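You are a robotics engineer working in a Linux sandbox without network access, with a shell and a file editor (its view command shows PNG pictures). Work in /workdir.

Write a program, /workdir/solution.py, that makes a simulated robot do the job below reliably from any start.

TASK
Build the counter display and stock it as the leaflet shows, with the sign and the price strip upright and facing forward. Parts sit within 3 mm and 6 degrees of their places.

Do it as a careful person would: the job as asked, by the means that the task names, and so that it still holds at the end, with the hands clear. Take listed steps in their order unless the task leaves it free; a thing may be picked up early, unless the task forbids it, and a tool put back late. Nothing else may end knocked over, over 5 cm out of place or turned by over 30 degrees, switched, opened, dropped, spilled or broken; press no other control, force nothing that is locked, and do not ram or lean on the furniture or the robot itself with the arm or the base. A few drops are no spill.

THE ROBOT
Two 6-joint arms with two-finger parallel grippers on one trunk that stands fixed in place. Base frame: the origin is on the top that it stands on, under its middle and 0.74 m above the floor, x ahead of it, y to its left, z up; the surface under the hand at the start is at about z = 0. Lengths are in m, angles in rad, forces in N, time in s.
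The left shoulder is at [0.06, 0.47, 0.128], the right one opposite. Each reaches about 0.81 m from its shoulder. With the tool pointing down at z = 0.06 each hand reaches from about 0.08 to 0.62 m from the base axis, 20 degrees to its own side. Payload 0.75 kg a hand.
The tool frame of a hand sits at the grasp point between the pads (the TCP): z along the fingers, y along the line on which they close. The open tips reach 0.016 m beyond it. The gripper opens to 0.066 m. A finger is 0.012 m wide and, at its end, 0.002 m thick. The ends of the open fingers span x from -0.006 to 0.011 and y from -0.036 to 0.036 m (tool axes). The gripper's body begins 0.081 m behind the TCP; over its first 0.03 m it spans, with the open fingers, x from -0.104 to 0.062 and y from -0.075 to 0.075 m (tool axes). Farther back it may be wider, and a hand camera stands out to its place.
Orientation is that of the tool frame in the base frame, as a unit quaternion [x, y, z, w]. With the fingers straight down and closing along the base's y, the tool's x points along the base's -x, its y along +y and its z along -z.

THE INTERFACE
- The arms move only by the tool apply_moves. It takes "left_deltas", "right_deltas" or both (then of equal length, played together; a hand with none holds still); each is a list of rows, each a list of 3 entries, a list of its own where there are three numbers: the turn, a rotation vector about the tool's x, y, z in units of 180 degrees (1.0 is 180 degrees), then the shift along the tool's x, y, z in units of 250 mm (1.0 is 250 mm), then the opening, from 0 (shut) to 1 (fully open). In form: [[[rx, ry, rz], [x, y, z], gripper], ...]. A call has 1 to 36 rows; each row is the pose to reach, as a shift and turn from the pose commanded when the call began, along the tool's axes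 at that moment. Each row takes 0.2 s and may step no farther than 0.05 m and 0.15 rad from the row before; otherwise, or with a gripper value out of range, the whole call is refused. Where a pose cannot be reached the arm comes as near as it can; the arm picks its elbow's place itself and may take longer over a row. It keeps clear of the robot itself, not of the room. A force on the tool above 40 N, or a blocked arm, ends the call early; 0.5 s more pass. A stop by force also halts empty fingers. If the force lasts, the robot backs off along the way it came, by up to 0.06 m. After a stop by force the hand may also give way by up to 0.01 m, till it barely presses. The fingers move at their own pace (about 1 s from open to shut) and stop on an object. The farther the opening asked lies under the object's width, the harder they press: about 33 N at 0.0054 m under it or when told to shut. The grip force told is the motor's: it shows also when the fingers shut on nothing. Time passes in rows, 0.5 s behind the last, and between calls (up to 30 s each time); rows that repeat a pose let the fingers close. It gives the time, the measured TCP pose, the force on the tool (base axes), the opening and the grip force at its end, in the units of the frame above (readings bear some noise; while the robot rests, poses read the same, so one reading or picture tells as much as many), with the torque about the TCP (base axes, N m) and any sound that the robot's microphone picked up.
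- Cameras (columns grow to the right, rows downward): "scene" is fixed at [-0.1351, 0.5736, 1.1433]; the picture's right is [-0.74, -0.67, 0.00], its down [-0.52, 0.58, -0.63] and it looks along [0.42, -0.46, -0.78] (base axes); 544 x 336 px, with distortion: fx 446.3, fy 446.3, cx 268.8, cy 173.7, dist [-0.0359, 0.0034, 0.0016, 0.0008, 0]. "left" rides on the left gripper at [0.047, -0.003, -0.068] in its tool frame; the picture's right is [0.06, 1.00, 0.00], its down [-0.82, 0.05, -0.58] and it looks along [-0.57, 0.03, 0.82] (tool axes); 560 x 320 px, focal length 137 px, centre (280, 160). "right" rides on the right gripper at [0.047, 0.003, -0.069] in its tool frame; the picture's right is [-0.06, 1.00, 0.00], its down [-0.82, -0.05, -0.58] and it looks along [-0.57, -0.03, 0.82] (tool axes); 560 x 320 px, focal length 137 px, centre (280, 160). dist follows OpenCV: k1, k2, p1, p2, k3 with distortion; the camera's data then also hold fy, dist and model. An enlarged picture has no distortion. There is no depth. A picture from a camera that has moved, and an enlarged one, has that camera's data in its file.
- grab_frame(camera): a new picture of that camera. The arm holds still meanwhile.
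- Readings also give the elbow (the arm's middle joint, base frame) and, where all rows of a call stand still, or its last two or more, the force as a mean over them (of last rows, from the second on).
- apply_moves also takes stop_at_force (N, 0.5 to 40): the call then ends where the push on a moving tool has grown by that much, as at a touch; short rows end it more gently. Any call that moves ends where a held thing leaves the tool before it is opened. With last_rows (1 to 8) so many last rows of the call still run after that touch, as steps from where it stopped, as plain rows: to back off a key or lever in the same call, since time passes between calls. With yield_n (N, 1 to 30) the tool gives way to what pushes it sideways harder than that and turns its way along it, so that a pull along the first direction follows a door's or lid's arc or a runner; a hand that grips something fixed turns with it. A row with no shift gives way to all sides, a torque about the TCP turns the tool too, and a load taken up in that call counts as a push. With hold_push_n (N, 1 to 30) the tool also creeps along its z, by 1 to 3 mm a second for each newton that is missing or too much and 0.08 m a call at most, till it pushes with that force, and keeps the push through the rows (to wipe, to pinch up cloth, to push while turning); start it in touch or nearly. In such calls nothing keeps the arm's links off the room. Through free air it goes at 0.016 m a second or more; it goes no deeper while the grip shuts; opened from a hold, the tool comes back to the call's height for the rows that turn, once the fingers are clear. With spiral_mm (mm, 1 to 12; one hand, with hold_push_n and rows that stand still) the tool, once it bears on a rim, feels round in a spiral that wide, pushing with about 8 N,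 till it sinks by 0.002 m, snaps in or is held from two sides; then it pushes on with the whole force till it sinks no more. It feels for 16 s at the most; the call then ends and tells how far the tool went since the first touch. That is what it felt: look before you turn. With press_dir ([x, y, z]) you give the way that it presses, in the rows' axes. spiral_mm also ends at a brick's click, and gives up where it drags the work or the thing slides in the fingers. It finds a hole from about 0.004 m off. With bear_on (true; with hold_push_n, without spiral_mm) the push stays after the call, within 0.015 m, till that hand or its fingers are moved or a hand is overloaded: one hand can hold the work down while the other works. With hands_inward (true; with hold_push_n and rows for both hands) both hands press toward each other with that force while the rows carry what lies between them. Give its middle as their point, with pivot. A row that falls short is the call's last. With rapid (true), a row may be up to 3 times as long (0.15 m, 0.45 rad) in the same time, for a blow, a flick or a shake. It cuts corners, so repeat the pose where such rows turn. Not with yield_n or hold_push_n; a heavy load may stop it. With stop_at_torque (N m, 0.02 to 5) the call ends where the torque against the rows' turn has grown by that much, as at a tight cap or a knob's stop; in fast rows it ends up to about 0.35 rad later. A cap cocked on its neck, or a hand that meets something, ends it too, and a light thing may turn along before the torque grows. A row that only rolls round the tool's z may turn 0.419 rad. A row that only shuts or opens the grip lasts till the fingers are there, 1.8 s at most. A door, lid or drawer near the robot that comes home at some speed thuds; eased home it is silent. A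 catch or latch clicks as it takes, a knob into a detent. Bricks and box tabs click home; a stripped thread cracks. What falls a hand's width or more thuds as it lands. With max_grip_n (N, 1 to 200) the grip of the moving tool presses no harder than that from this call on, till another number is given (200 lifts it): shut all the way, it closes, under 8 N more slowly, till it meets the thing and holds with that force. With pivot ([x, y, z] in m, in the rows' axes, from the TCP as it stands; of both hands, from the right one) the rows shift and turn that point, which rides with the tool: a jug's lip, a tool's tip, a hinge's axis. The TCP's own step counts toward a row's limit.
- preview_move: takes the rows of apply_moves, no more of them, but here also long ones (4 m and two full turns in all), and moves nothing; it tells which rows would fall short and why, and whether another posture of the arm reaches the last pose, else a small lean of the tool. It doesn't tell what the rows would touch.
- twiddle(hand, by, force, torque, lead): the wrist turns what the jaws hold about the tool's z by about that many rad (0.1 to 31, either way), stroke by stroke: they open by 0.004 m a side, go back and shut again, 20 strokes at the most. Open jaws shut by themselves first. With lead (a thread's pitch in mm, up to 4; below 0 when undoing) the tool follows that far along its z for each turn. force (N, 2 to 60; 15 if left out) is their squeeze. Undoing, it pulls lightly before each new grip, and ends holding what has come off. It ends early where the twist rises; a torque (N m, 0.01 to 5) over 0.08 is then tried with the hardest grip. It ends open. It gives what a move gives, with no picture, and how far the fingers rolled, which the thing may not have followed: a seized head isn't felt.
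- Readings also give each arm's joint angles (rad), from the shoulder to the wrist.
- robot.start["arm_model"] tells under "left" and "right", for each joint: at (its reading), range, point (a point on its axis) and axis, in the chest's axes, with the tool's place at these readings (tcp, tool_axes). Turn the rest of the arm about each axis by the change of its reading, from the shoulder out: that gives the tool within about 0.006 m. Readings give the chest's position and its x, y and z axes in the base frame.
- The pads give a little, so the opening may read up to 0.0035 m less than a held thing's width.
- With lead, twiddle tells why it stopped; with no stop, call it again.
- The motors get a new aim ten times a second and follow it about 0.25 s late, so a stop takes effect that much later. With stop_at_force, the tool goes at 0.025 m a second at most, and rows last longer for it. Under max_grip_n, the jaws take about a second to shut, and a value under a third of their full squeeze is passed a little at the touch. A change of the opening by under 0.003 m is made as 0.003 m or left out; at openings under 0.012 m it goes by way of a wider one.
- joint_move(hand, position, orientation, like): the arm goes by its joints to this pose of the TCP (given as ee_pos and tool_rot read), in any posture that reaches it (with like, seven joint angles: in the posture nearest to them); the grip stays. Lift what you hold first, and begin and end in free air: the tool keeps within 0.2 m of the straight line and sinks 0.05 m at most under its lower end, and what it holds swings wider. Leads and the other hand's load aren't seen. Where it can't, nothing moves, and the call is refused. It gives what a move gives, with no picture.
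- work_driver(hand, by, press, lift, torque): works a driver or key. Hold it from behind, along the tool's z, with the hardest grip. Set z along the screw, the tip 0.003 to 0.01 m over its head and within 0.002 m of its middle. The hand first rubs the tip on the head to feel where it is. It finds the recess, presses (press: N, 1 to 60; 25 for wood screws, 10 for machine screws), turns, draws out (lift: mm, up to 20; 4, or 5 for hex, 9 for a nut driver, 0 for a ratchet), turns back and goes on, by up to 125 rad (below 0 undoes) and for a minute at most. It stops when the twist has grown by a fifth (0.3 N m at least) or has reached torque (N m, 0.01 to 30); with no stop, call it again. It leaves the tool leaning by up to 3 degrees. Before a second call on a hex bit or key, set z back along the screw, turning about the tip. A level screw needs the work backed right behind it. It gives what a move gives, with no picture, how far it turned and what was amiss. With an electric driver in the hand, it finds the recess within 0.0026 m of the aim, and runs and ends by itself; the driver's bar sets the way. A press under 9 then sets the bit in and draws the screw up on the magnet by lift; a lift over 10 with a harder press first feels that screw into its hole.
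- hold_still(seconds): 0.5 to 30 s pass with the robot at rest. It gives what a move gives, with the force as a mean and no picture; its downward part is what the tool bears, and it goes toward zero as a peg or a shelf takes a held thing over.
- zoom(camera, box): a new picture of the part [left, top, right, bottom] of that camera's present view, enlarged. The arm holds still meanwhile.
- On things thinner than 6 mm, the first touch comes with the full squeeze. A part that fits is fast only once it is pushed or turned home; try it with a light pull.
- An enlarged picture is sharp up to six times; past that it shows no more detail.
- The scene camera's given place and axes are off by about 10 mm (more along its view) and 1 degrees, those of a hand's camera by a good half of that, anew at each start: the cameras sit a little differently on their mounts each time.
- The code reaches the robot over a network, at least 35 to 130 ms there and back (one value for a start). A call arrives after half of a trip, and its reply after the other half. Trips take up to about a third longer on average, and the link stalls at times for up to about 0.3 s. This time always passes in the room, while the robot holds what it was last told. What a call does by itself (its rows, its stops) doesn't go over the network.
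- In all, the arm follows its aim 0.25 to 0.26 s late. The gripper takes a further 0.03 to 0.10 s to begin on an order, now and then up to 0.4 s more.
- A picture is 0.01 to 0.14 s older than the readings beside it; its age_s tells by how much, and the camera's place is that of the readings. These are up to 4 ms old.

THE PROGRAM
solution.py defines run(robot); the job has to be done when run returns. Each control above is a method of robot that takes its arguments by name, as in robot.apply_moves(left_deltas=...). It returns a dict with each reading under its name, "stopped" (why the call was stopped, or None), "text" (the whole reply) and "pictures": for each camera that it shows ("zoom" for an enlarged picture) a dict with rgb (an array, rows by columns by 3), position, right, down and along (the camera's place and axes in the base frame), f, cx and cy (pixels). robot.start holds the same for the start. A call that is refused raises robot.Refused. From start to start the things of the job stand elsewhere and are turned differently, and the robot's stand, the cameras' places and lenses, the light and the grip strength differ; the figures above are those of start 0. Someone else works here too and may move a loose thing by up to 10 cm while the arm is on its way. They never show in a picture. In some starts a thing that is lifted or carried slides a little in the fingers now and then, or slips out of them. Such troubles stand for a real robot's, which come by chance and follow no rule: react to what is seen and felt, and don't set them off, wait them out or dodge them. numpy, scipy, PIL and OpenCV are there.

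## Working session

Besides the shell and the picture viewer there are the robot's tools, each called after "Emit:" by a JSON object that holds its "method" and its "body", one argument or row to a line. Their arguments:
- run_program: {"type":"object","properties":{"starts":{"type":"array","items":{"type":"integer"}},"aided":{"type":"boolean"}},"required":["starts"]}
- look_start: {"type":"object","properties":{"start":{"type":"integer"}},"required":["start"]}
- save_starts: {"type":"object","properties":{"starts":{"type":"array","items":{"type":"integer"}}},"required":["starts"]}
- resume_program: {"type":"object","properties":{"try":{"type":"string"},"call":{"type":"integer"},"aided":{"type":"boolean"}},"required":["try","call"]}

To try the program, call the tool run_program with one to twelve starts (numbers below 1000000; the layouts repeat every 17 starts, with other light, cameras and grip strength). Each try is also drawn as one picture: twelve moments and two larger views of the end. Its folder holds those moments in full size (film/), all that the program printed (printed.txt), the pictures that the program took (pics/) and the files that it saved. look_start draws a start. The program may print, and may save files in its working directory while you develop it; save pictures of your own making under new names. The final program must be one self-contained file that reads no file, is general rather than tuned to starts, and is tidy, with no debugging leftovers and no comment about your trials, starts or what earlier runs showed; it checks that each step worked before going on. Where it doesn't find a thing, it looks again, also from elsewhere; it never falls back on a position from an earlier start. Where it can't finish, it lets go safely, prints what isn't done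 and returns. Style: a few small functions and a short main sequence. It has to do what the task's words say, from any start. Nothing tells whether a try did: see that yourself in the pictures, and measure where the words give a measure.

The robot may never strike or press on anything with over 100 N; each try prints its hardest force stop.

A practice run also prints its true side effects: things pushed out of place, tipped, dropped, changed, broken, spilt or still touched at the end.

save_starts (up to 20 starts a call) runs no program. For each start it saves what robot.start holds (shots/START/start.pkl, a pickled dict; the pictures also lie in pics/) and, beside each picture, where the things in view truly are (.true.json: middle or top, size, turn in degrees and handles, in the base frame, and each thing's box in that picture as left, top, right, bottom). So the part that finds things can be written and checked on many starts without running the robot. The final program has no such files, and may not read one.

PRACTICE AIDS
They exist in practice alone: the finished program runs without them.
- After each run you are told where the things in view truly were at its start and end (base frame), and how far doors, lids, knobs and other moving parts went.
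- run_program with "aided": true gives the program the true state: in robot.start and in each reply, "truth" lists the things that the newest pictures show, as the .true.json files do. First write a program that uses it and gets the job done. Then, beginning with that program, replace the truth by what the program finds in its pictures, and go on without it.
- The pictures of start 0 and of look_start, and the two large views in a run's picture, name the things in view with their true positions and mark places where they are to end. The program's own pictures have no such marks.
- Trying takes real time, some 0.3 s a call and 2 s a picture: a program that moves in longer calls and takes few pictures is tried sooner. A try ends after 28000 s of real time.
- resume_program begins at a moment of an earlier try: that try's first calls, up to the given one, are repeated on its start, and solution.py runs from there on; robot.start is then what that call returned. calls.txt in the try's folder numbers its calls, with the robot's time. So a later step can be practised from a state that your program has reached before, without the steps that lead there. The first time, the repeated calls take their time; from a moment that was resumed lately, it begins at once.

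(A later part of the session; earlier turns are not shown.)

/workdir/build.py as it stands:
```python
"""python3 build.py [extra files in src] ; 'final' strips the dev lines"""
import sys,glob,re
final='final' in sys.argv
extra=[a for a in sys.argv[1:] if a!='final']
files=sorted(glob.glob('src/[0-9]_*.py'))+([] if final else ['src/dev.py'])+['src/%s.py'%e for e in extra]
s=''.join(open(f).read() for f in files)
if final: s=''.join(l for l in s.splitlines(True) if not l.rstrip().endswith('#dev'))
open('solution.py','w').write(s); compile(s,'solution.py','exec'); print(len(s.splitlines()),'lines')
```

```bash
cd /workdir && cat src/6_cell.py
```

```text
# ---------------------------------------------------------------- moving about and looking

class Obstacles:
    """What an arm has to keep clear of: the table, bodies, and the balls of the other arm."""

    def __init__(self, bodies, balls=np.array([[0, 0, -1, 0]])):
        solids = [[planes @ inv(body.T) for planes, _, hollow in body.shape.parts if not hollow] for body in bodies]
        parts = sum(solids, [])
        self.planes, self.balls = np.vstack(parts), balls
        self.parts, self.bodies = (np.cumsum([0] + [len(group) for group in groups[:-1]]) for groups in (parts, solids))

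    def distances(self, points):
        """From each point to each body."""
        to_parts = np.maximum.reduceat(points @ self.planes[:, :3].T + self.planes[:, 3], self.parts, 1)
        return np.minimum.reduceat(to_parts, self.bodies, 1)

    def gaps(self, balls):
        """The room between the balls and each obstacle."""
        centres = balls[:, :3]
        robot = (cdist(centres, self.balls[:, :3]) - self.balls[:, 3]).min(1) - 0.01
        return (np.c_[self.distances(centres), robot, centres[:, 2]] - balls[:, 3:]).min(0)

    def gap(self, balls):
        return self.gaps(balls).min()


def strain(q):
    """How awkward a posture is: a nearly straight elbow, or joints near their ends."""
    room = np.minimum(q - LIMITS[0], LIMITS[1] - q) / [0.06, 0.1, 0.1, 0.3, 0.25, 0.3]
    return 4 * max(0, 1.0 - q[2]) ** 2 + 0.5 * (np.maximum(0, 1 - room) ** 2).sum()


def route(arm, start, goal, clear, roomy):
    """Postures from start to goal with clear ways between them, if any are found: two trees grow toward each other."""
    def link(tree, q):
        nearest = sorted(tree, key=lambda way: len(way) + norm(way[-1] - q))[:4]
        return next((way + [q] for way in nearest if clear(way[-1], q)), None)

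    if clear(start, goal):
        return [start, goal]
    trees = [[start]], [[goal]]
    for attempt in range(1000):
        reach = 0.02 + attempt * 3e-4
        between = arm.tool(start + (goal - start) * np.clip(RANDOM.uniform(-0.3, 1.3), 0, 1))
        aside = twist(RANDOM.normal(0, np.repeat([reach / 2, reach * 2], 3)))
        q = arm.joints(raised(between, RANDOM.uniform(0, 4 * reach)) @ aside)
        if roomy(q):
            links = [link(tree, q) for tree in trees]
            if all(links):
                return links[0] + links[1][-2::-1]
            for tree, way in zip(trees, links):
                tree += [way] * bool(way)


class Cell:
    """The robot and what is known of the table."""

    def __init__(self, robot):
        self.robot, self.arms = robot, [Arm(robot, 'left'), Arm(robot, 'right')]
        self.plinth, self.things = Body(None, PLINTH), parts_of_display()
        self.fixtures, self.unseen = {}, True

    def other(self, arm):
        return self.arms[arm is self.arms[0]]

    def held_by(self, arm):
        return [thing for thing in self.things if thing.parent is arm]

    def bodies(self):
        return [body for body in (self.plinth, *self.things) if body.local is not None]

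    def obstacles(self, arm, alone=False, without=None):
        """The other arm counts with room to go up and down, unless it will be out of the way."""
        bodies = [body for body in self.bodies() if body.parent is not arm and body is not without]
        bodies += list(self.fixtures.values()) + [Body(self.plinth.T, UNSEEN)] * self.unseen
        balls = self.other(arm).balls(self.other(arm).q, self.other(arm).width)
        swept = np.vstack([balls + [0, 0, z, 0] for z in (-0.025, 0.035)])
        return Obstacles(bodies) if alone else Obstacles(bodies, swept)

    def travel(self, arm, T):
        """Takes the tool and what it holds to a pose, by the joints and round what is in the way."""
        if not arm.in_step:
            arm.get_in_step()
        start, goal, obstacles = arm.q, arm.joints(T), self.obstacles(arm)
        load = np.vstack([np.zeros((0, 3))] + [apply(t.local, t.shape.points[::5]) for t in self.held_by(arm)])

        def gaps(q):
            carried = np.c_[apply(arm.tool(q), load), np.zeros(len(load))]
            return obstacles.gaps(np.vstack([arm.balls(q, arm.width), carried]))

        def clear(growth, a, b):
            for q in RANDOM.permutation(arm.swing(a, b, 0.008)[:-1]):
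                away = norm(arm.tool(q)[:3, 3] - ends, axis=1, keepdims=True)
                needed = np.minimum((rooms + growth * away).min(0), 0.02)
                if not allowed(q, 0.022 * (away.min() < 0.05)) or (gaps(q) < needed).any():
                    return False
            return True

        ends = np.array([arm.T[:3, 3], T[:3, 3]])
        rooms = np.array([np.minimum(room, max(room.min(), 7 * MM)) for room in (gaps(start), gaps(goal))]) - 1.5 * MM
        for growth, room in ((0.12, 0.025), (0.03, 0.012)):
            way = route(arm, start, goal, functools.partial(clear, growth), lambda q: allowed(q) and gaps(q).min() > room)
            if way:
                break
        else:
            raise Trouble(f'there is no clear way for the {arm.name} arm')
        arm.follow([q for a, b in zip(way, way[1:]) for q in [a, *arm.swing(a, b)]])
        arm.get_in_step()

    def park(self, arm):
        T = pose((0.27, -0.5 * arm.sign, 0.34 if self.held_by(arm) else 0.24), lean(0, 10))
        if norm(arm.T[:3, 3] - T[:3, 3]) > 0.02:
            self.travel(arm, T)

    def robot_balls(self, arm, q):
        """The robot's parts that can hide something from this arm's camera."""
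        other = self.other(arm)
        return np.vstack([hand_balls(arm.tool(q), arm.width)[:2 * len(FINGER)], other.balls(other.q, other.width)])

    def look(self, arm, points=None, camera=None):
        """A picture from the arm's camera, enlarged round the points if there are any."""
        if points is None:
            picture = self.robot.grab_frame(camera=arm.name)['pictures'][arm.name]
        else:
            seen = apply(inv(arm.T @ arm.eye), points)
            uv = np.clip(FRAME / 2 + arm.focal * seen[:, :2] / np.maximum(seen[:, 2:], 0.01), 0, FRAME)
            half = FRAME / 2 * np.clip(((np.ptp(uv, axis=0) + 14) / FRAME).max(), 1 / 5, 1)
            middle = np.clip((uv.min(0) + uv.max(0)) / 2, half, FRAME - half)
            corners = np.r_[middle - half, middle + half].tolist()
            picture = self.robot.zoom(camera=arm.name, box=corners)['pictures']['zoom']
        arm.q = arm.refined(arm.q, camera_pose(picture) @ inv(arm.mount), 0.012)
        return View(picture, camera or Body(arm.T @ arm.eye), arm.white, self.robot_balls(arm, arm.q))

    def viewpoints(self, arm, targets, distances, tilts, count):
        """Random free poses of the tool whose camera sees a target just beside the fingertips, with their views."""
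        obstacles = self.obstacles(arm)
        blank = {'rgb': np.zeros((*FRAME[::-1], 3), np.uint8), 'f': arm.focal, 'cx': FRAME[0] / 2, 'cy': FRAME[1] / 2}
        for target in RANDOM.choice(targets, count):
            R = lean(RANDOM.uniform(0, 360), RANDOM.uniform(*tilts), RANDOM.uniform(-180, 180))
            T = pose(target - R @ (arm.eye[:3, 3] + np.array([-0.15, 0, 0.99]) * RANDOM.uniform(*distances)), R)
            q = arm.joints(T)
            if allowed(q) and strain(q) < 0.6 and obstacles.gap(arm.balls(q, OPEN)) > 0.022:
                yield T, View(blank, Body(T @ arm.eye), arm.white, self.robot_balls(arm, q))

    def visit(self, arm, choices):
        """Goes to the best of the (score, pose) choices to which there is a way."""
        for _, T in sorted(choices, key=lambda choice: -choice[0])[:4]:
            try:
                return self.travel(arm, T)
            except Trouble as trouble:
                print('visit', trouble)  #dev
                continue
        raise Trouble(f'the {arm.name} arm finds no place to look from')


# ---------------------------------------------------------------- getting to know the table

ON_TABLE = spread(np.array([10, 10, 0.3]), np.array([0.1, 0.1, 5]))
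LOOSE, CAMERA = spread(1, 0.8), spread(1.5, 0.4)
PLINTH_RESTS = resting(PLINTH, range(-39, 40, 3))


class Surveyor(Cell):
    """Finds out where the cameras, the fingers and the parts are."""

    def find_plinth(self):
        """A first idea of where the plinth is, which also tells roughly where the leaflets stand."""
        for arm in self.arms * 4:
            T, score = search(PLINTH, PLINTH_RESTS, [self.look(arm)])[0]
            print('plinth', round(score, 2))  #dev
            if score > 0.3:
                break
            arm.go(raised(arm.T, 0.03) @ pose(turn=rz(0.25 * arm.sign)))
        else:
            raise Trouble('the plinth is not to be seen')
        self.plinth.put(T)
        self.fixtures = {'leaflet': Body(T @ pose((0.13, -0.36, 0)), LEAFLET), 'next': Body(T, NEIGHBOURS),
                         'leaflet end': Body(T @ pose((0.13, -0.27, 0)), LEAFLET),
                         'far leaflet': Body(T @ pose((0.15, 0.63, 0)), LEAFLET),
                         'pole': Body(np.eye(4), POLE, self.arms[0].base),
                         **{arm.name: Body(pose(arm.shoulder * [1, 1, 0]), ARM_BASE, arm.base) for arm in self.arms}}

    def sight_plinth(self, arm):
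        """From where the plinth shows, learns where the arm's camera is; gives how far off it was reckoned."""
        view = self.look(arm, self.plinth.points(9) if len(arm.sightings) > 3 else None)
        reckoned = view.camera.T
        for T in [self.plinth.T] + [T for T, _ in search(PLINTH, PLINTH_RESTS, [view])[:3]]:
            view.camera.put(self.plinth.T @ inv(T) @ reckoned)
            share, covariance = fit([view], {view.camera: spread(15, 4)}, [self.plinth], [self.plinth],
                                    (20, 14, 8, 4, 2, 2))
            print('cal', arm.name, round(share[self.plinth], 2), dev_gap(reckoned, view.camera.T))  #dev
            if share[self.plinth] > 0.72:
                arm.calibrate(view.camera.T, covariance)
                return norm((view.camera.T @ inv(reckoned) @ self.plinth.T - self.plinth.T)[:3, 3])
        return np.inf

    def calibrate(self, arm):
        """Looks at the plinth from many sides, till it shows where it is expected."""
        self.sight_plinth(arm)
        self.park(self.other(arm))
        for _ in range(20):
            choices = []
            for T, view in self.viewpoints(arm, [self.plinth.T[:3, 3] + [0, 0, 0.02]], (0.2, 0.32), (0, 50), 500):
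                q, shown = arm.joints(T), view.shows(self.plinth.points(25), [self.plinth]).mean()
                novelty = min([norm((q - seen) * [3, 2, 2, 1, 1, 0.5]) for seen, _, _ in arm.sightings] + [1.5])
                choices.append((shown ** 3 * novelty - 0.03 * norm(q - arm.q), T))
            self.visit(arm, choices)
            if self.sight_plinth(arm) < 4 * MM and len(arm.sightings) >= 9:
                return
        raise Trouble(f'the {arm.name} camera does not make out the plinth')

    def get_ready(self):
        for arm in self.arms:
            arm.sightings = []
        self.find_plinth()
        for arm in self.arms:
            self.calibrate(arm)

    def scan(self):
        """Pictures from places that together show all of the table."""
        def gain(view):
            near = np.minimum(1, 0.35 / norm(points - view.camera.T[:3, 3], axis=1))
            return view.shows(points, self.bodies()) * near ** 3

        points = TABLE[22:180:11, 30:290:11].reshape(-1, 3) + [0, 0, 0.02]
        seen, views, self.unseen = np.zeros(len(points)), [], True
        for arm, count in zip(self.arms[::-1], (6, 4)):
            self.park(self.other(arm))
            for _ in range(0 if self.held_by(arm) else count):
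                places = self.viewpoints(arm, points[points[:, 1] * arm.sign < 0.15], (0.28, 0.42), (0, 30), 500)
                self.visit(arm, [((gain(view) * 0.3 ** seen).sum(), T) for T, view in places])
                views.append(self.look(arm))
                seen += gain(views[-1])
        self.unseen = False
        return views

    def guesses(self, thing, last, views):
        """Poses at which the thing may be, with scores: where it last was, then where its colours show. Where
        another thing stands is left out."""
        others, core = Obstacles(self.bodies()), thing.shape.points[::9] * 0.9 + thing.shape.centre * 0.1
        twins = [other for other in self.bodies() if other.shape is thing.shape]
        if last is not None and all(norm((twin.T - last)[:3, 3]) > 0.02 for twin in twins):
            yield last, 0.3
        for group in thing.rests:
            yield from [(T, score) for T, score in search(thing.shape, group, views)
                        if score > 0.07 and others.distances(apply(T, core)).min() > 0][:4]

    def match(self, body, T, views):
        """Fits the body from that pose on; gives the share of its edges that the views show."""
        body.put(T)
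        return fit(views, {body: ON_TABLE}, [body], self.bodies(), (9, 5, 3))[0][body]

    def seek(self, thing, last, views):
        """Puts the thing where its colours and edges show best; tells whether it was found."""
        best, place = 0, None
        for T, score in self.guesses(thing, last, views):
            share = self.match(thing, T, views) if score * 0.7 > best else 0
            if share: print('   seek', thing.name, round(score, 2), round(share, 2), T[:3, 3].round(3))  #dev
            if share > 0.12 and share * score > best:
                best, place = share * score, thing.T
            if share > 0.6:
                break
        thing.put(place)
        return best > 0

    def survey(self):
        """Finds the plinth, the parts that are not yet in place, the rack and the leaflet."""
        views = self.scan()
        dev_survey(self, views)  #dev
        self.locate(views)
        dev_located(self, views)  #dev

    def locate(self, views):
        loose = [thing for thing in self.things if not thing.done and thing.parent not in self.arms]
        last = {body: body.T for body in self.bodies()}
        if not any(self.match(self.plinth, T, views) > 0.3
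                   for T in (self.plinth.T, search(PLINTH, PLINTH_RESTS, views)[0][0])):
            self.plinth.put(last[self.plinth])
            raise Trouble('the plinth is not to be seen')
        for thing in loose:
            thing.put(None)
        for thing in loose:
            thing.found = self.seek(thing, last.get(thing), views)
        for thing in loose:
            if not thing.found:
                thing.put(last.get(thing))
        found = [thing for thing in loose if thing.found]
        fit(views, {view.camera: CAMERA for view in views} | {thing: ON_TABLE / 3 for thing in found},
            [self.plinth, *found], self.bodies(), (4, 2))
        for shape in (SIDE, SPRAY):
            twins = [thing for thing in found if thing.shape is shape and thing.T[2, 3] < 0.03]
            for thing, T in zip(twins, sorted([twin.T for twin in twins], key=lambda T: 0.3 * T[0, 3] - T[1, 3])):
                thing.put(T)
        if 'rack' not in self.fixtures:
            self.fixtures['rack'] = Body(self.plinth.T @ pose((0, 0.285, 0)), RACK)
        T, score = search(LEAFLET, [pose(turn=self.fixtures['rack'].T[:3, :3])], views)[0]
        if score > 0.2:
            self.fixtures['leaflet'] = self.fixtures['leaflet end'] = Body(T, LEAFLET)
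```

```bash
cd /workdir && cat src/7_job.py src/dev.py
```

```text
# ---------------------------------------------------------------- handling the parts

CLEAR, HOVER, GAPE = 0.05, 8 * MM, 16 * MM
SLIDE = spread(np.array([6, 0.3, 6]), np.array([0.5, 10, 0.5]))


def station(arm, T, rise, opening, obstacles):
    """What it costs to bring the tool straight down to a pose; infinite where that can't be done."""
    postures = []
    for height in np.linspace(rise, 0, 4):
        postures.append(arm.joints(raised(T, height)))
        if not allowed(postures[-1]) or np.abs(postures[-1] - postures[0]).max() > 1:
            return np.inf
    gap = min(obstacles.gap(arm.balls(q, opening)) for q in postures)
    return np.inf if gap < -1.5 * MM else max(map(strain, postures)) + 2 * max(0, 1 - gap / 0.008) ** 2


def best_turn(arm, thing, T, grasp, opening, obstacles):
    """The cost of the grasp with the thing at that pose, and which of the thing's alike turns is best for it."""
    rise = max(CLEAR, thing.depth + 0.025)
    costs = [station(arm, T @ turn @ grasp, rise, opening, obstacles) for turn in thing.alike]
    return min(costs), thing.alike[np.argmin(costs)]


def heights(thing, seat):
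    """How far each point of the thing's foot is above where it belongs."""
    foot = thing.shape.points[thing.shape.points[:, 2] < 0.1 * MM]
    return (apply(thing.T, foot) - apply(seat, foot))[:, 2]


def aside(thing, seat):
    """How far the thing stands beside that place, however it may lean."""
    spine = np.outer(np.linspace(0, 2, 5), thing.shape.centre)
    return norm((apply(thing.T, spine) - apply(seat, spine))[:, :2], axis=1).min()


def sits(thing, seat):
    return aside(thing, seat) < 2.7 * MM and np.abs(heights(thing, seat)).max() < 4.5 * MM


class Builder(Surveyor):
    """Takes the parts to their seats."""

    def __init__(self, robot):
        super().__init__(robot)
        self.goods = [thing for thing in self.things if thing.round]

    def seat_of(self, thing):
        """Where the thing's seat now is, going by what bears it."""
        shifts = [np.zeros(3)] * (not thing.supports)
        for support in thing.supports:
            points, rim = support.shape.points, thing.seat[:3, 3] + [0, 0, thing.depth]
            touch = np.clip(apply(inv(support.seat), rim), points.min(0), points.max(0))
            shifts.append(apply(support.T, touch) - apply(self.plinth.T @ support.seat, touch))
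        return pose(np.mean(shifts, 0) * [1, 1, 0]) @ self.plinth.T @ thing.seat

    def plan(self, thing, start, end):
        """The cheapest way to move the thing between two poses with one grasp: its cost, the arm, the grasp, and
        the turn of the thing to which the grasp applies."""
        plans, itself = [(np.inf,)], Obstacles([Body(raised(np.eye(4), 1), thing.shape)])
        for arm in self.arms:
            obstacles = self.obstacles(arm, alone=True, without=thing)
            for grasp in thing.grasps:
                if itself.gap(hand_balls(raised(grasp.T, 1), 0)[-len(GRIPPER):]) > -3 * MM:
                    leave, _ = best_turn(arm, thing, raised(end, thing.drop), grasp.T, grasp.width + 4 * MM, obstacles)
                    if leave < np.inf:
                        take, turn = best_turn(arm, thing, start, grasp.T, grasp.width + GAPE, obstacles)
                        plans.append((grasp.cost + take + leave, arm, grasp, turn))
        return min(plans, key=lambda plan: plan[0])

    @contextlib.contextmanager
    def foreseen(self, thing):
        """For planning: lets the parts that come before this one stand in their seats."""
        earlier = {t: (t.local, t.parent) for t in self.things[:self.things.index(thing)] if not t.done}
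        for t in earlier:
            t.put(self.plinth.T @ t.seat)
        yield
        for t in earlier:
            t.local, t.parent = earlier[t]

    def stopovers(self, thing):
        """Places where the thing can stand for a while: a side's free slot, or clear spots of the table."""
        if thing.shape is SIDE:
            slots = [self.seat_of(side) for side in self.things[:2] if side is not thing]
            yield from (T for T in slots if all(aside(side, T) > 0.02 for side in self.things[:2] if side.found))
        elif len(thing.alike) > 1:
            obstacles = self.obstacles(self.arms[0], alone=True, without=thing)
            for _ in range(6000):
                T = self.plinth.T @ pose((*RANDOM.uniform((-0.25, -0.45), (0.2, 0.15)), 0)) @ RANDOM.choice(thing.rests[0])
                if obstacles.distances(apply(T, thing.shape.points[::15])).min() > (0.05 if thing.round else 0.02):
                    yield T

    def next_leg(self, thing):
        """The plan for the thing's next move, and where that ends if not at its seat."""
        def onward(T):
            with self.foreseen(thing):
                return self.plan(thing, T, self.seat_of(thing))

        direct = onward(thing.T)
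        legs = [(direct[0], direct, None)]
        for count, T in enumerate(itertools.islice(self.stopovers(thing), 30 if thing.round else 200)):
            if min(leg[0] for leg in legs) < 3 + count * (0.15 if thing.round else 0.04):
                break
            first = self.plan(thing, thing.T, T)
            if first[0] < np.inf:
                legs.append((1 + first[0] + onward(T)[0], first, T))
        cost, plan, stop = min(legs, key=lambda leg: leg[0])
        if cost == np.inf:
            raise Trouble(f'neither arm can take the {thing.name} to its place')
        print('==', thing.name, plan[1].name, round(cost, 2), 'direct', round(direct[0], 2), 'tilt', round(np.degrees(np.arcsin(-plan[2].T[2, 0]))), (apply(plan[2].T, PINCH) / MM).round(), None if stop is None else stop[:3, 3].round(3))  #dev
        return plan[1:], stop

    def pick(self, thing, arm, grasp, turn):
        """Comes down on the thing in steps, looking before each, and lifts it."""
        thing.put(thing.T @ turn, thing.parent)
        self.park(self.other(arm))
        self.travel(arm, raised(thing.T @ grasp.T, CLEAR))
        arm.jaws(grasp.width + GAPE)
        for height, reaches in ((0.022, (10, 6, 3, 1.5, 1)), (0, (3, 1.5, 1))):
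            before, view = thing.T, self.look(arm, thing.points(5))
            share, _ = fit([view], {thing: ON_TABLE}, [thing], self.bodies(), reaches)
            print('pick look', round(share[thing], 2), dev_gap(before, thing.T))  #dev
            dev_show(self, [view], [thing], 'pick')  #dev
            if share[thing] < 0.35:
                thing.put(before, thing.parent)
                raise Trouble(f'the {thing.name} is not where it was')
            arm.go(raised(thing.T @ grasp.T, height), 0.012)
        arm.settle(thing.T @ grasp.T)
        if norm((arm.T - thing.T @ grasp.T)[:3, 3]) > 5 * MM:
            raise Trouble(f'the {arm.name} hand does not get down to the {thing.name}')
        arm.jaws(0)
        print('grip', arm.width, dev_gap(thing.T @ grasp.T, arm.T))  #dev
        if abs(arm.width + 1.2 * MM - grasp.width) > 2 * MM:
            raise Trouble(f'the fingers did not close on the {thing.name}')
        off = untwist(inv(thing.T @ grasp.T) @ arm.T) * [1, 0, 1, 0, 1, 0]
        thing.home, thing.grip = thing.T, grasp.width
        thing.put(arm.T @ inv(grasp.T @ twist(off)), arm)
        arm.go(raised(arm.T, thing.depth + 0.025), 0.01)
        self.fit_held(thing, [self.look(arm, thing.points(5))])

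    def watch(self, holder, thing):
        """Brings the free arm's camera to where it sees the held thing's foot broadside, and from another side than
        the holder's camera."""
        arm, foot, choices = self.other(holder), thing.T[:3, 3], []
        low = RANDOM.permutation(thing.points()[thing.shape.points[:, 2] < 0.03])[:40]
        length = np.linalg.svd(low - low.mean(0))[2][0] * (not thing.round)
        own = foot - (holder.T @ holder.eye)[:3, 3]
        for T, view in self.viewpoints(arm, [foot], (0.18, 0.33), (25, 80), 1500):
            way = foot - view.camera.T[:3, 3]
            angles = norm(np.cross(way, own)) / norm(way) / norm(own) * (1 - 0.9 * (way @ length / norm(way)) ** 2)
            shown = [view.shows(points, self.bodies()).mean() for points in (low, self.plinth.points(20))]
            choices.append((shown[0] * shown[1] ** 0.5 * angles / norm(way) ** 0.3, T))
        self.visit(arm, choices)

    def fit_held(self, thing, views, around={}):
        """Finds how the thing sits in the fingers, along with the bodies and cameras around it; tries other turns
        and slides between the fingers if the first fit is poor."""
        arm = thing.parent
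        pinch = Body(arm.T @ pose(PINCH))
        thing.put(thing.T, pinch)
        start, sought, results = (pinch.local, thing.local), [body for body in around if body.shape], []
        before = {b: b.local for b in sought}  #dev
        up, along = arm.T[2, :3], np.cross(arm.T[2, :3], (0, 1, 0))
        nudges = [pose(turn=ry(a * DEG)) for a in (0, 7, -7, 15, -15, 25, -25)] + [pose(-10 * MM * up)]
        for nudge in nudges + [pose(slide * MM * along) for slide in (12, -12, 24, -24)]:
            pinch.local, thing.local = start[0] @ nudge, start[1]
            share, _ = fit(views, around | {pinch: SLIDE, thing: LOOSE}, [thing, *sought], self.bodies(),
                           (9, 6, 4, 2.5, 1.5, 1))
            results.append((share[thing] - 0.06 * bool(results), thing.T, [share[body] for body in sought]))
            print('  held', len(results) - 1, dev_gap(start[0] @ start[1], thing.T), *[f"{getattr(b, 'name', 'plinth')} {share[b]:.2f} {dev_gap(before[b], b.local) if b is self.plinth else ''}" for b in share])  #dev
            around, sought = {}, []
            if share[thing] > 0.6:
                break
        share, T, _ = max(results, key=lambda result: result[0])
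        thing.put(T, arm)
        dev_show(self, views, [thing, *before])  #dev
        if share < 0.2 or np.median(results[0][2] or 1) < 0.3:
            raise Trouble(f'the {thing.name} or the display is not where it should be')

    def inspect(self, thing, arms):
        """Pictures of the thing and the display, and the cameras and bodies whose poses they are to settle."""
        views, foot = [], thing.points()[thing.shape.points[:, 2] < 0.04]
        for arm in arms:
            views.append(self.look(arm, np.vstack([self.plinth.points(5), thing.points(5)])))
            if thing.shape.radius < 0.1:
                views.append(self.look(arm, np.vstack([foot, foot - [0, 0, HOVER + 5 * MM]]), views[-1].camera))
        built = {t: LOOSE for t in self.things if t.done and not t.round}
        return views, {view.camera: CAMERA for view in views} | {self.plinth: ON_TABLE / 4} | built

    def peck(self, arm, thing, seat, rim, wide):
        """Tries the opening lightly, a little to one side or the other, till the thing sinks in."""
        for _ in range(3):
            T = pose(np.r_[RANDOM.normal(0, wide, 2), 0]) @ seat
            arm.go(raised(T, rim + 3 * MM) @ inv(thing.local), 0.005)
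            above = dev_gap(raised(seat, rim), thing.T)  #dev
            arm.go(raised(T, rim - 4 * MM) @ inv(thing.local), 0.003, free=False)
            print('peck', above, dev_gap(raised(seat, rim), thing.T))  #dev
            if heights(thing, seat).mean() < rim - 2 * MM:
                return True
        return False

    def insert(self, arm, thing, seat, exact):
        """Works the thing down into its place, with both cameras telling how far it has got."""
        def lower(height, shift=(0, 0, 0), free=False):
            arm.go(pose(shift) @ raised(seat(), thing.drop + height) @ inv(thing.local), 0.004, free)

        last = np.inf
        for attempt in range(12):
            self.fit_held(thing, *self.inspect(thing, self.arms))
            height, low = heights(thing, seat()).max(), heights(thing, seat()).min()
            print('heights', (low / MM).round(1), (height / MM).round(1), dev_gap(seat(), thing.T))  #dev
            if height < thing.drop + 2 * MM:
                if aside(thing, seat()) < (1.3 + 0.15 * attempt if exact else 6) * MM:
                    return
                arm.go(raised(arm.T, 5 * MM))
                lower(4 * MM, free=True)
                lower(-1 * MM)
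            elif low < thing.depth - 4 * MM < height - 1 * MM and not thing.supports:
                uphill = np.r_[thing.T[2, :2], 0] * (np.ptp(thing.shape.points, axis=0) > 0.01)
                shift = seat()[:3, :3] @ uphill / norm(uphill) * -3 * MM
                print('slide', shift)  #dev
                arm.go(pose(shift + (seat() - thing.T)[:3, 3] * [1, 1, 0]) @ arm.T, free=False)
                lower(-2 * MM, shift)
            elif height < min(thing.depth - 2 * MM, last - 1.5 * MM) or self.peck(
                    arm, thing, seat(), min(height, thing.depth), min(attempt, 5) * 0.12 * MM):
                lower(-1 * MM)
            last = height if height > thing.drop + 2 * MM else np.inf
        raise Trouble(f'the {thing.name} does not go in')

    def place(self, thing, stop):
        """Sets the held thing down at its seat or a stopover, lets go, and sees where it has come to rest."""
        def spot():
            return self.seat_of(thing) if stop is None else stop

        arm = thing.parent
        cost, turn = best_turn(arm, thing, raised(spot(), thing.drop), inv(thing.local), thing.grip,
                               self.obstacles(arm, alone=True))
        if cost == np.inf:
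            raise Trouble(f'the {thing.name} can not be set down as it is held')
        front = pose(self.plinth.T[:3, 0] * -thing.ahead)
        self.park(self.other(arm))
        self.travel(arm, front @ front @ raised(spot() @ turn, thing.depth + 0.025) @ inv(thing.local))
        self.fit_held(thing, [self.look(arm, thing.points(5))])
        arm.go(front @ raised(spot() @ turn, thing.depth + HOVER) @ inv(thing.local), 0.008)
        self.watch(arm, thing)
        self.insert(arm, thing, lambda: spot() @ turn, thing.slides and stop is None)
        arm.jaws(thing.grip + 5 * MM)
        thing.put(pose((thing.T - spot())[:3, 3] * [0.5, 0.5, 0]) @ spot(), self.plinth if stop is None else None)
        arm.rise(CLEAR)
        arm.jaws(OPEN)
        views, around = self.inspect(thing, self.arms)
        share, _ = fit(views, around | {thing: 2 * LOOSE}, [thing, *[body for body in around if body.shape]],
                       self.bodies(), (8, 5, 3, 1.5, 1))
        print('left', round(share[thing], 2), dev_gap(spot(), thing.T))  #dev
        dev_show(self, views, list(share))  #dev
        if share[thing] < 0.3:
            raise Trouble(f'the {thing.name} did not stay where it was put')

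    def review(self):
        """Looks at the display from two sides, and notes which parts sit in their places."""
        placed = [t for t in self.things if t.found and t.parent not in self.arms and aside(t, self.seat_of(t)) < 0.015]
        points, views = np.vstack([body.points(12) for body in (self.plinth, *placed)]), []
        for arm in self.arms:
            if not self.held_by(arm):
                self.park(self.other(arm))
                places = self.viewpoints(arm, [points.mean(0)], (0.22, 0.32), (30, 70), 400)
                self.visit(arm, [(view.shows(points, self.bodies()).mean(), T) for T, view in places])
                views.append(self.look(arm, points))
        for thing in placed:
            thing.put(thing.T, self.plinth)
        free = {view.camera: CAMERA for view in views} | {self.plinth: ON_TABLE / 4} | dict.fromkeys(placed, LOOSE)
        share, _ = fit(views, free, [self.plinth, *placed], self.bodies(), (6, 4, 2.5, 1.5))
        print('review', *[f'{t.name} {share[t]:.2f} {dev_gap(self.seat_of(t), t.T)}' for t in placed], sep='\n      ')  #dev
        dev_show(self, views, list(share), 'review')  #dev
        for thing in placed[::-1]:
            bears = any(other.done and thing in other.supports for other in self.things)
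            thing.found = bears or share[thing] > 0.2
            thing.done = bears or thing.found and sits(thing, self.seat_of(thing))

    def install(self, thing):
        """Brings the thing to its seat, by way of another place where one grasp will not do."""
        if thing.found and thing.parent not in self.arms and aside(thing, self.seat_of(thing)) < 0.015:
            self.review()
        for _ in range(4):
            if thing.done:
                return
            if not thing.found:
                raise Trouble(f'the {thing.name} has not been found')
            if thing.parent in self.arms:
                stop = None if thing.troubles % 2 else thing.home
            else:
                plan, stop = self.next_leg(thing)
                self.pick(thing, *plan)
            self.place(thing, stop)
            thing.done = sits(thing, self.seat_of(thing))
        if not thing.done:
            raise Trouble(f'the {thing.name} does not come to sit right')

    def make_room(self, thing):
        """Sets a jar or spray aside now if it would be hard to get at once the display stands."""
        plan, stop = self.next_leg(thing)
        if stop is not None:
            self.pick(thing, *plan)
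            self.place(thing, stop)

    def back_off(self):
        """After trouble: notes what has left the fingers, and raises the hands clear."""
        reply = self.robot.hold_still(seconds=1)
        for arm in self.arms:
            arm.read(reply)
            for thing in self.held_by(arm):
                if arm.width < (thing.grip - 1.2 * MM) / 2:
                    thing.put(None)
                    thing.found = False
            if not self.held_by(arm):
                arm.jaws(arm.width + 8 * MM)
            if arm.T[2, 3] < 0.23:
                arm.rise(0.06)
            if not self.held_by(arm):
                arm.jaws(OPEN)

    def to_do(self):
        """The parts that are still to be tried, one in a hand first."""
        things = [t for t in self.things if not t.done and t.troubles < 5 and all(s.done for s in t.supports)]
        return sorted(things, key=lambda thing: thing.parent not in self.arms)

    def build(self):
        while self.goods:
            thing = self.goods.pop()
            if thing.found and not any(map(self.held_by, self.arms)):
                self.make_room(thing)
        while self.to_do():
            thing = self.to_do()[0]
            try:
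                self.install(thing)
            except Trouble:
                thing.troubles += 1
                raise
            if not self.to_do():
                self.review()

    def finish(self):
        """Puts back what a hand still holds, and takes the hands away."""
        for arm in self.arms:
            for thing in self.held_by(arm):
                attempt(self.place, thing, thing.home)
        for arm in self.arms:
            attempt(self.park, arm)


def attempt(step, *arguments):
    """Runs a step; tells whether it worked, and prints why if not."""
    try:
        step(*arguments)
        return True
    except Trouble as trouble:
        print('Trouble:', trouble)
        return False


def run(robot):
    job = Builder(robot)
    if any(attempt(job.get_ready) for _ in range(3)):
        for _ in range(20):
            if attempt(job.survey) and attempt(job.build):
                break
            attempt(job.back_off)
            dev_trouble(job)  #dev
        job.finish()
    for thing in job.things:
        if not thing.done:
            print(f'Not done: the {thing.name} is not in its place.')


import pickle, builtins, time, traceback
np.set_printoptions(precision=3, suppress=True, linewidth=200)
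DEV = dict(shots=0, t0=time.time(), log=None)
def print(*a, **k):
    if DEV['log']: builtins.print('%4d' % (time.time() - DEV['t0']), *a, **k, file=DEV['log'], flush=True)
    if not DEV['log'] or str(a[0]).startswith(('Not', 'Trouble', 'CRASH')): builtins.print(*a, **k)
def dev_gap(A, B):
    x = untwist(inv(A) @ B)
    return '[%.1f %.1f %.1f | %.1f %.1f %.1f]' % (*(x[:3] / MM), *(x[3:] / DEG))
def dev_draw(cell, view, sought, reach=1):
    im = cv2.resize(np.ascontiguousarray(view.rgb[..., ::-1]), None, fx=2, fy=2, interpolation=cv2.INTER_CUBIC)
    for body in sought:
        index, uv, *_ = view.outline(body, cell.bodies())
        for u in uv: cv2.circle(im, (int(2 * u[0]), int(2 * u[1])), 2, (0, 0, 255), -1)
        _, _, pixels, normal = view.edges(body, cell.bodies(), reach * MM)
        for u in pixels: cv2.circle(im, (int(2 * u[0]), int(2 * u[1])), 1, (0, 255, 0) , -1)
    return im
def dev_views(views):
    return [dict(png=cv2.imencode('.png', v.rgb)[1], f=v.f, c=v.centre, T=v.camera.T, cam=id(v.camera), white=v.white, balls=v.balls) for v in views]
def dev_show(cell, views, sought, tag='fit', **more):
    every = (cell.plinth, *cell.things)
    pickle.dump(dict(views=dev_views(views), poses=[b.T if b.local is not None else None for b in every], sought=[every.index(b) for b in sought],
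                     done=[t.done for t in cell.things], fixtures={k: b.T for k, b in cell.fixtures.items()}, **more), open('%03d%s.pkl' % (DEV['shots'], tag), 'wb'))
    print('      #%03d%s' % (DEV['shots'], tag)); DEV['shots'] += 1
def dev_survey(cell, views):
    dev_show(cell, views, [], 'survey', truth=cell.robot.start.get('truth'), base=[a.base.T for a in cell.arms], errors=[a.errors for a in cell.arms])
def dev_located(cell, views):
    for t in cell.things:
        if not t.done: print('  at', t.name, (apply(inv(cell.plinth.T) @ t.T, t.shape.centre).round(3), 'up %.2f' % t.T[2, 2]) if t.found else 'NOT FOUND')
    print('  leaflet', (inv(cell.plinth.T) @ cell.fixtures['leaflet'].T)[:2, 3].round(3))
def dev_trouble(cell):
    r = cell.robot.grab_frame(camera='scene')
    for t in r.get('truth', ()): print('   truth', t['name'], t['centre'], t['yaw'], t['tilt'], t['foot_top_z'])
def dev_truth(cell, truth):
    names = {'right side': 'stepped side', 'left side': 'stepped side', 'white board': 'white step board', 'green board': 'green step board', 'price strip': 'yellow price strip', 'sign': 'blue header sign', 'spray': 'sealed spray'}
    pool = sorted(truth, key=lambda t: t['centre'][0] if t['name'] == 'stepped side' else 0.3 * t['centre'][0] - t['centre'][1])
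    P = [t for t in pool if t['name'] == 'display plinth'][0]
    W = cell.plinth.T @ inv(pose((*P['centre'][:2], 0), rz((P['yaw'] + 90) * DEG)))
    out = {}
    for thing in cell.things:
        name = names.get(thing.name, thing.name.replace(' jar', ' balm jar'))
        t = next((t for t in pool if t['name'] == name), None)
        if t is None: continue
        pool.remove(t)
        T = pose((*t['centre'][:2], round(t['foot_top_z'][0], 3) if t['foot_top_z'][0] < 0.002 else 0.004), rz((t['yaw'] + 90) * DEG))
        if 'side' in name: T = T @ pose((0.004, 0, 0))
        out[thing] = W @ T
    return out
dev_run = run
def run(robot):
    DEV['log'] = open('log.txt', 'w')
    try: dev_run(robot)
    except Exception: print('CRASH', traceback.format_exc()[-900:])
    finally: pickle.dump(DEV.get('moves'), open('dev.pkl', 'wb'))
```

```bash
cd /workdir && cat fake.py | head -80 && python3 build.py && (python3 -m pyflakes solution.py 2>/dev/null || echo nopyflakes) && timeout 550 python3 - 13 < fake.py 2>&1 | tail -40
```

```text
"""offline kinematic dry run: python3 fake.py start..."""
import sys,json,time,pickle
exec(open('solution.py').read())
class Fake:
    class Refused(Exception): pass
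    def __init__(s,n):
        s.start=pickle.load(open(f'shots/{n}/start.pkl','rb')); s.calls=0; s.rows=0
        tr={}
        for c in ('scene','left','right'):
            for t in json.load(open(f'shots/{n}/pics/000_{c}.true.json'))['things']: tr[t['name'],tuple(t['centre'])]=t
        s.start['truth']=list(tr.values()); s.A={h:Arm(s,h) for h in ('left','right')}; s.w={h:0.066 for h in s.A}; s.cmd={h:a.q.copy() for h,a in s.A.items()}
    def reply(s):
        r=dict(s.start); r['text']=''
        for h,a in s.A.items():
            q=s.cmd[h]; T=a.forward(q); r[h+'_ee_pos']=T[:3,3]; r[h+'_tool_rot']=Rotation.from_matrix(T[:3,:3]).as_quat(); r[h+'_joint angles']=np.insert(q,2,0); r[h+'_grip_width']=s.w[h]
        return r
    def apply_moves(s,**k):
        s.calls+=1
        for h,a in s.A.items():
            if h+'_deltas' in k:
                T=a.forward(s.cmd[h]); last=np.eye(4); s.rows+=len(k[h+'_deltas'])
                for r,x,g in k[h+'_deltas']:
                    D=twist(np.r_[np.array(x)*.25,np.array(r)*np.pi]); d=untwist(inv(last)@D); last=D
                    assert norm(d[:3])<0.05 and norm(d[3:])<0.15,d
                s.cmd[h]=a.joints(T@D); s.w[h]=g*0.066 if g>0 else s.held
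        return s.reply()
    def joint_move(s,hand,like,**k): s.cmd[hand]=np.delete(like,2); return s.reply()
    def hold_still(s,seconds): return s.reply()
    def grab_frame(s,camera):
        if camera=='scene': return {}
        a=s.A[camera]; T=a.forward(s.cmd[camera])@a.mount
        return {'pictures':{camera:dict(s.start['pictures'][camera],position=T[:3,3],right=T[:3,0],down=T[:3,1],along=T[:3,2])}}
    def zoom(s,camera,box): return {'pictures':{'zoom':s.grab_frame(camera)['pictures'][camera]}}
def fit(views,free,sought,bodies,reaches=()): return {b:1.0 for b in sought},np.eye(6*len(free))*1e-8
def dev_show(*a,**k): pass
CUR={}
def search(shape,rests,views):
    job=CUR['job']; tr=job.robot.start['truth']
    if shape is PLINTH:
        P=[t for t in tr if t['name']=='display plinth'][0]; return [(pose((*P['centre'][:2],0)),1.0)]
    if shape is LEAFLET: return [(None,0)]
    return [(T,1.0) for t,T in dev_truth(job,tr).items() if t.shape is shape]
_init=Builder.__init__
def init(self,robot):
    _init(self,robot); CUR['job']=self
    for a in self.arms: a.trail=lambda q: np.zeros((2,6))
Builder.__init__=init
_pick=Builder.pick
def pick(self,thing,arm,grasp,turn): self.robot.held=grasp.width-0.0012; return _pick(self,thing,arm,grasp,turn)
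Builder.pick=pick
def print(*a,**k):
    if str(a[0]).startswith(('==','visit','Trouble','Not','!')): builtins.print(*a,**k)
for n in sys.argv[1:]:
    f=Fake(int(n)); t=time.time(); builtins.print('START',n)
    dev_run(f)
    builtins.print('calls',f.calls,'rows',f.rows,'cpu %.0f'%(time.time()-t))
1412 lines
nopyflakes
START 13
Trouble: neither arm can take the purple jar to its place
== teal jar right 0.99 direct 0.99 tilt -20 [ 0.  0. 25.] None
== orange jar left 1.05 direct 1.05 tilt -30 [ 0.  0. 25.] None
== red jar right 0.33 direct 0.33 tilt -20 [ 0.  0. 25.] None
== spray right 0.33 direct 0.33 tilt -30 [ 0.  0. 28.] None
== spray right 1.19 direct 1.19 tilt -30 [ 0.  0. 28.] None
== spray left 0.73 direct 0.73 tilt -40 [ 0.  0. 28.] None
== spray left 0.16 direct 0.16 tilt -30 [ 0.  0. 28.] None
== right side left 2.15 direct inf tilt -15 [ 8.  0. 60.] [0.331 0.085 0.006]
== right side right 1.11 direct 1.11 tilt -40 [14.  0. 36.] None
== left side left 0.0 direct 0.0 tilt 0 [ 8.  0. 60.] None
== white board right 0.32 direct 0.32 tilt 0 [ 0.  0. 10.] None
== green board right 0.4 direct 0.4 tilt -5 [ 0.  0. 10.] None
== price strip left 1.51 direct 1.51 tilt 0 [ 0.  0. 34.] None
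== sign left 0.28 direct 0.28 tilt -40 [ 0.  0. 76.] None
== spray left 0.16 direct 0.16 tilt -30 [ 0.  0. 28.] None
== spray left 0.73 direct 0.73 tilt -40 [ 0.  0. 28.] None
== spray right 1.19 direct 1.19 tilt -30 [ 0.  0. 28.] None
== spray right 0.33 direct 0.33 tilt -30 [ 0.  0. 28.] None
== red jar right 0.32 direct 0.32 tilt -20 [ 0.  0. 25.] None
== orange jar left 1.05 direct 1.05 tilt -30 [ 0.  0. 25.] None
== teal jar right 0.99 direct 0.99 tilt -20 [ 0.  0. 25.] None
Trouble: neither arm can take the purple jar to its place
Trouble: neither arm can take the purple jar to its place
Trouble: neither arm can take the purple jar to its place
Trouble: neither arm can take the purple jar to its place
Trouble: neither arm can take the purple jar to its place
Not done: the purple jar is not in its place.
calls 407 rows 5479 cpu 405
```

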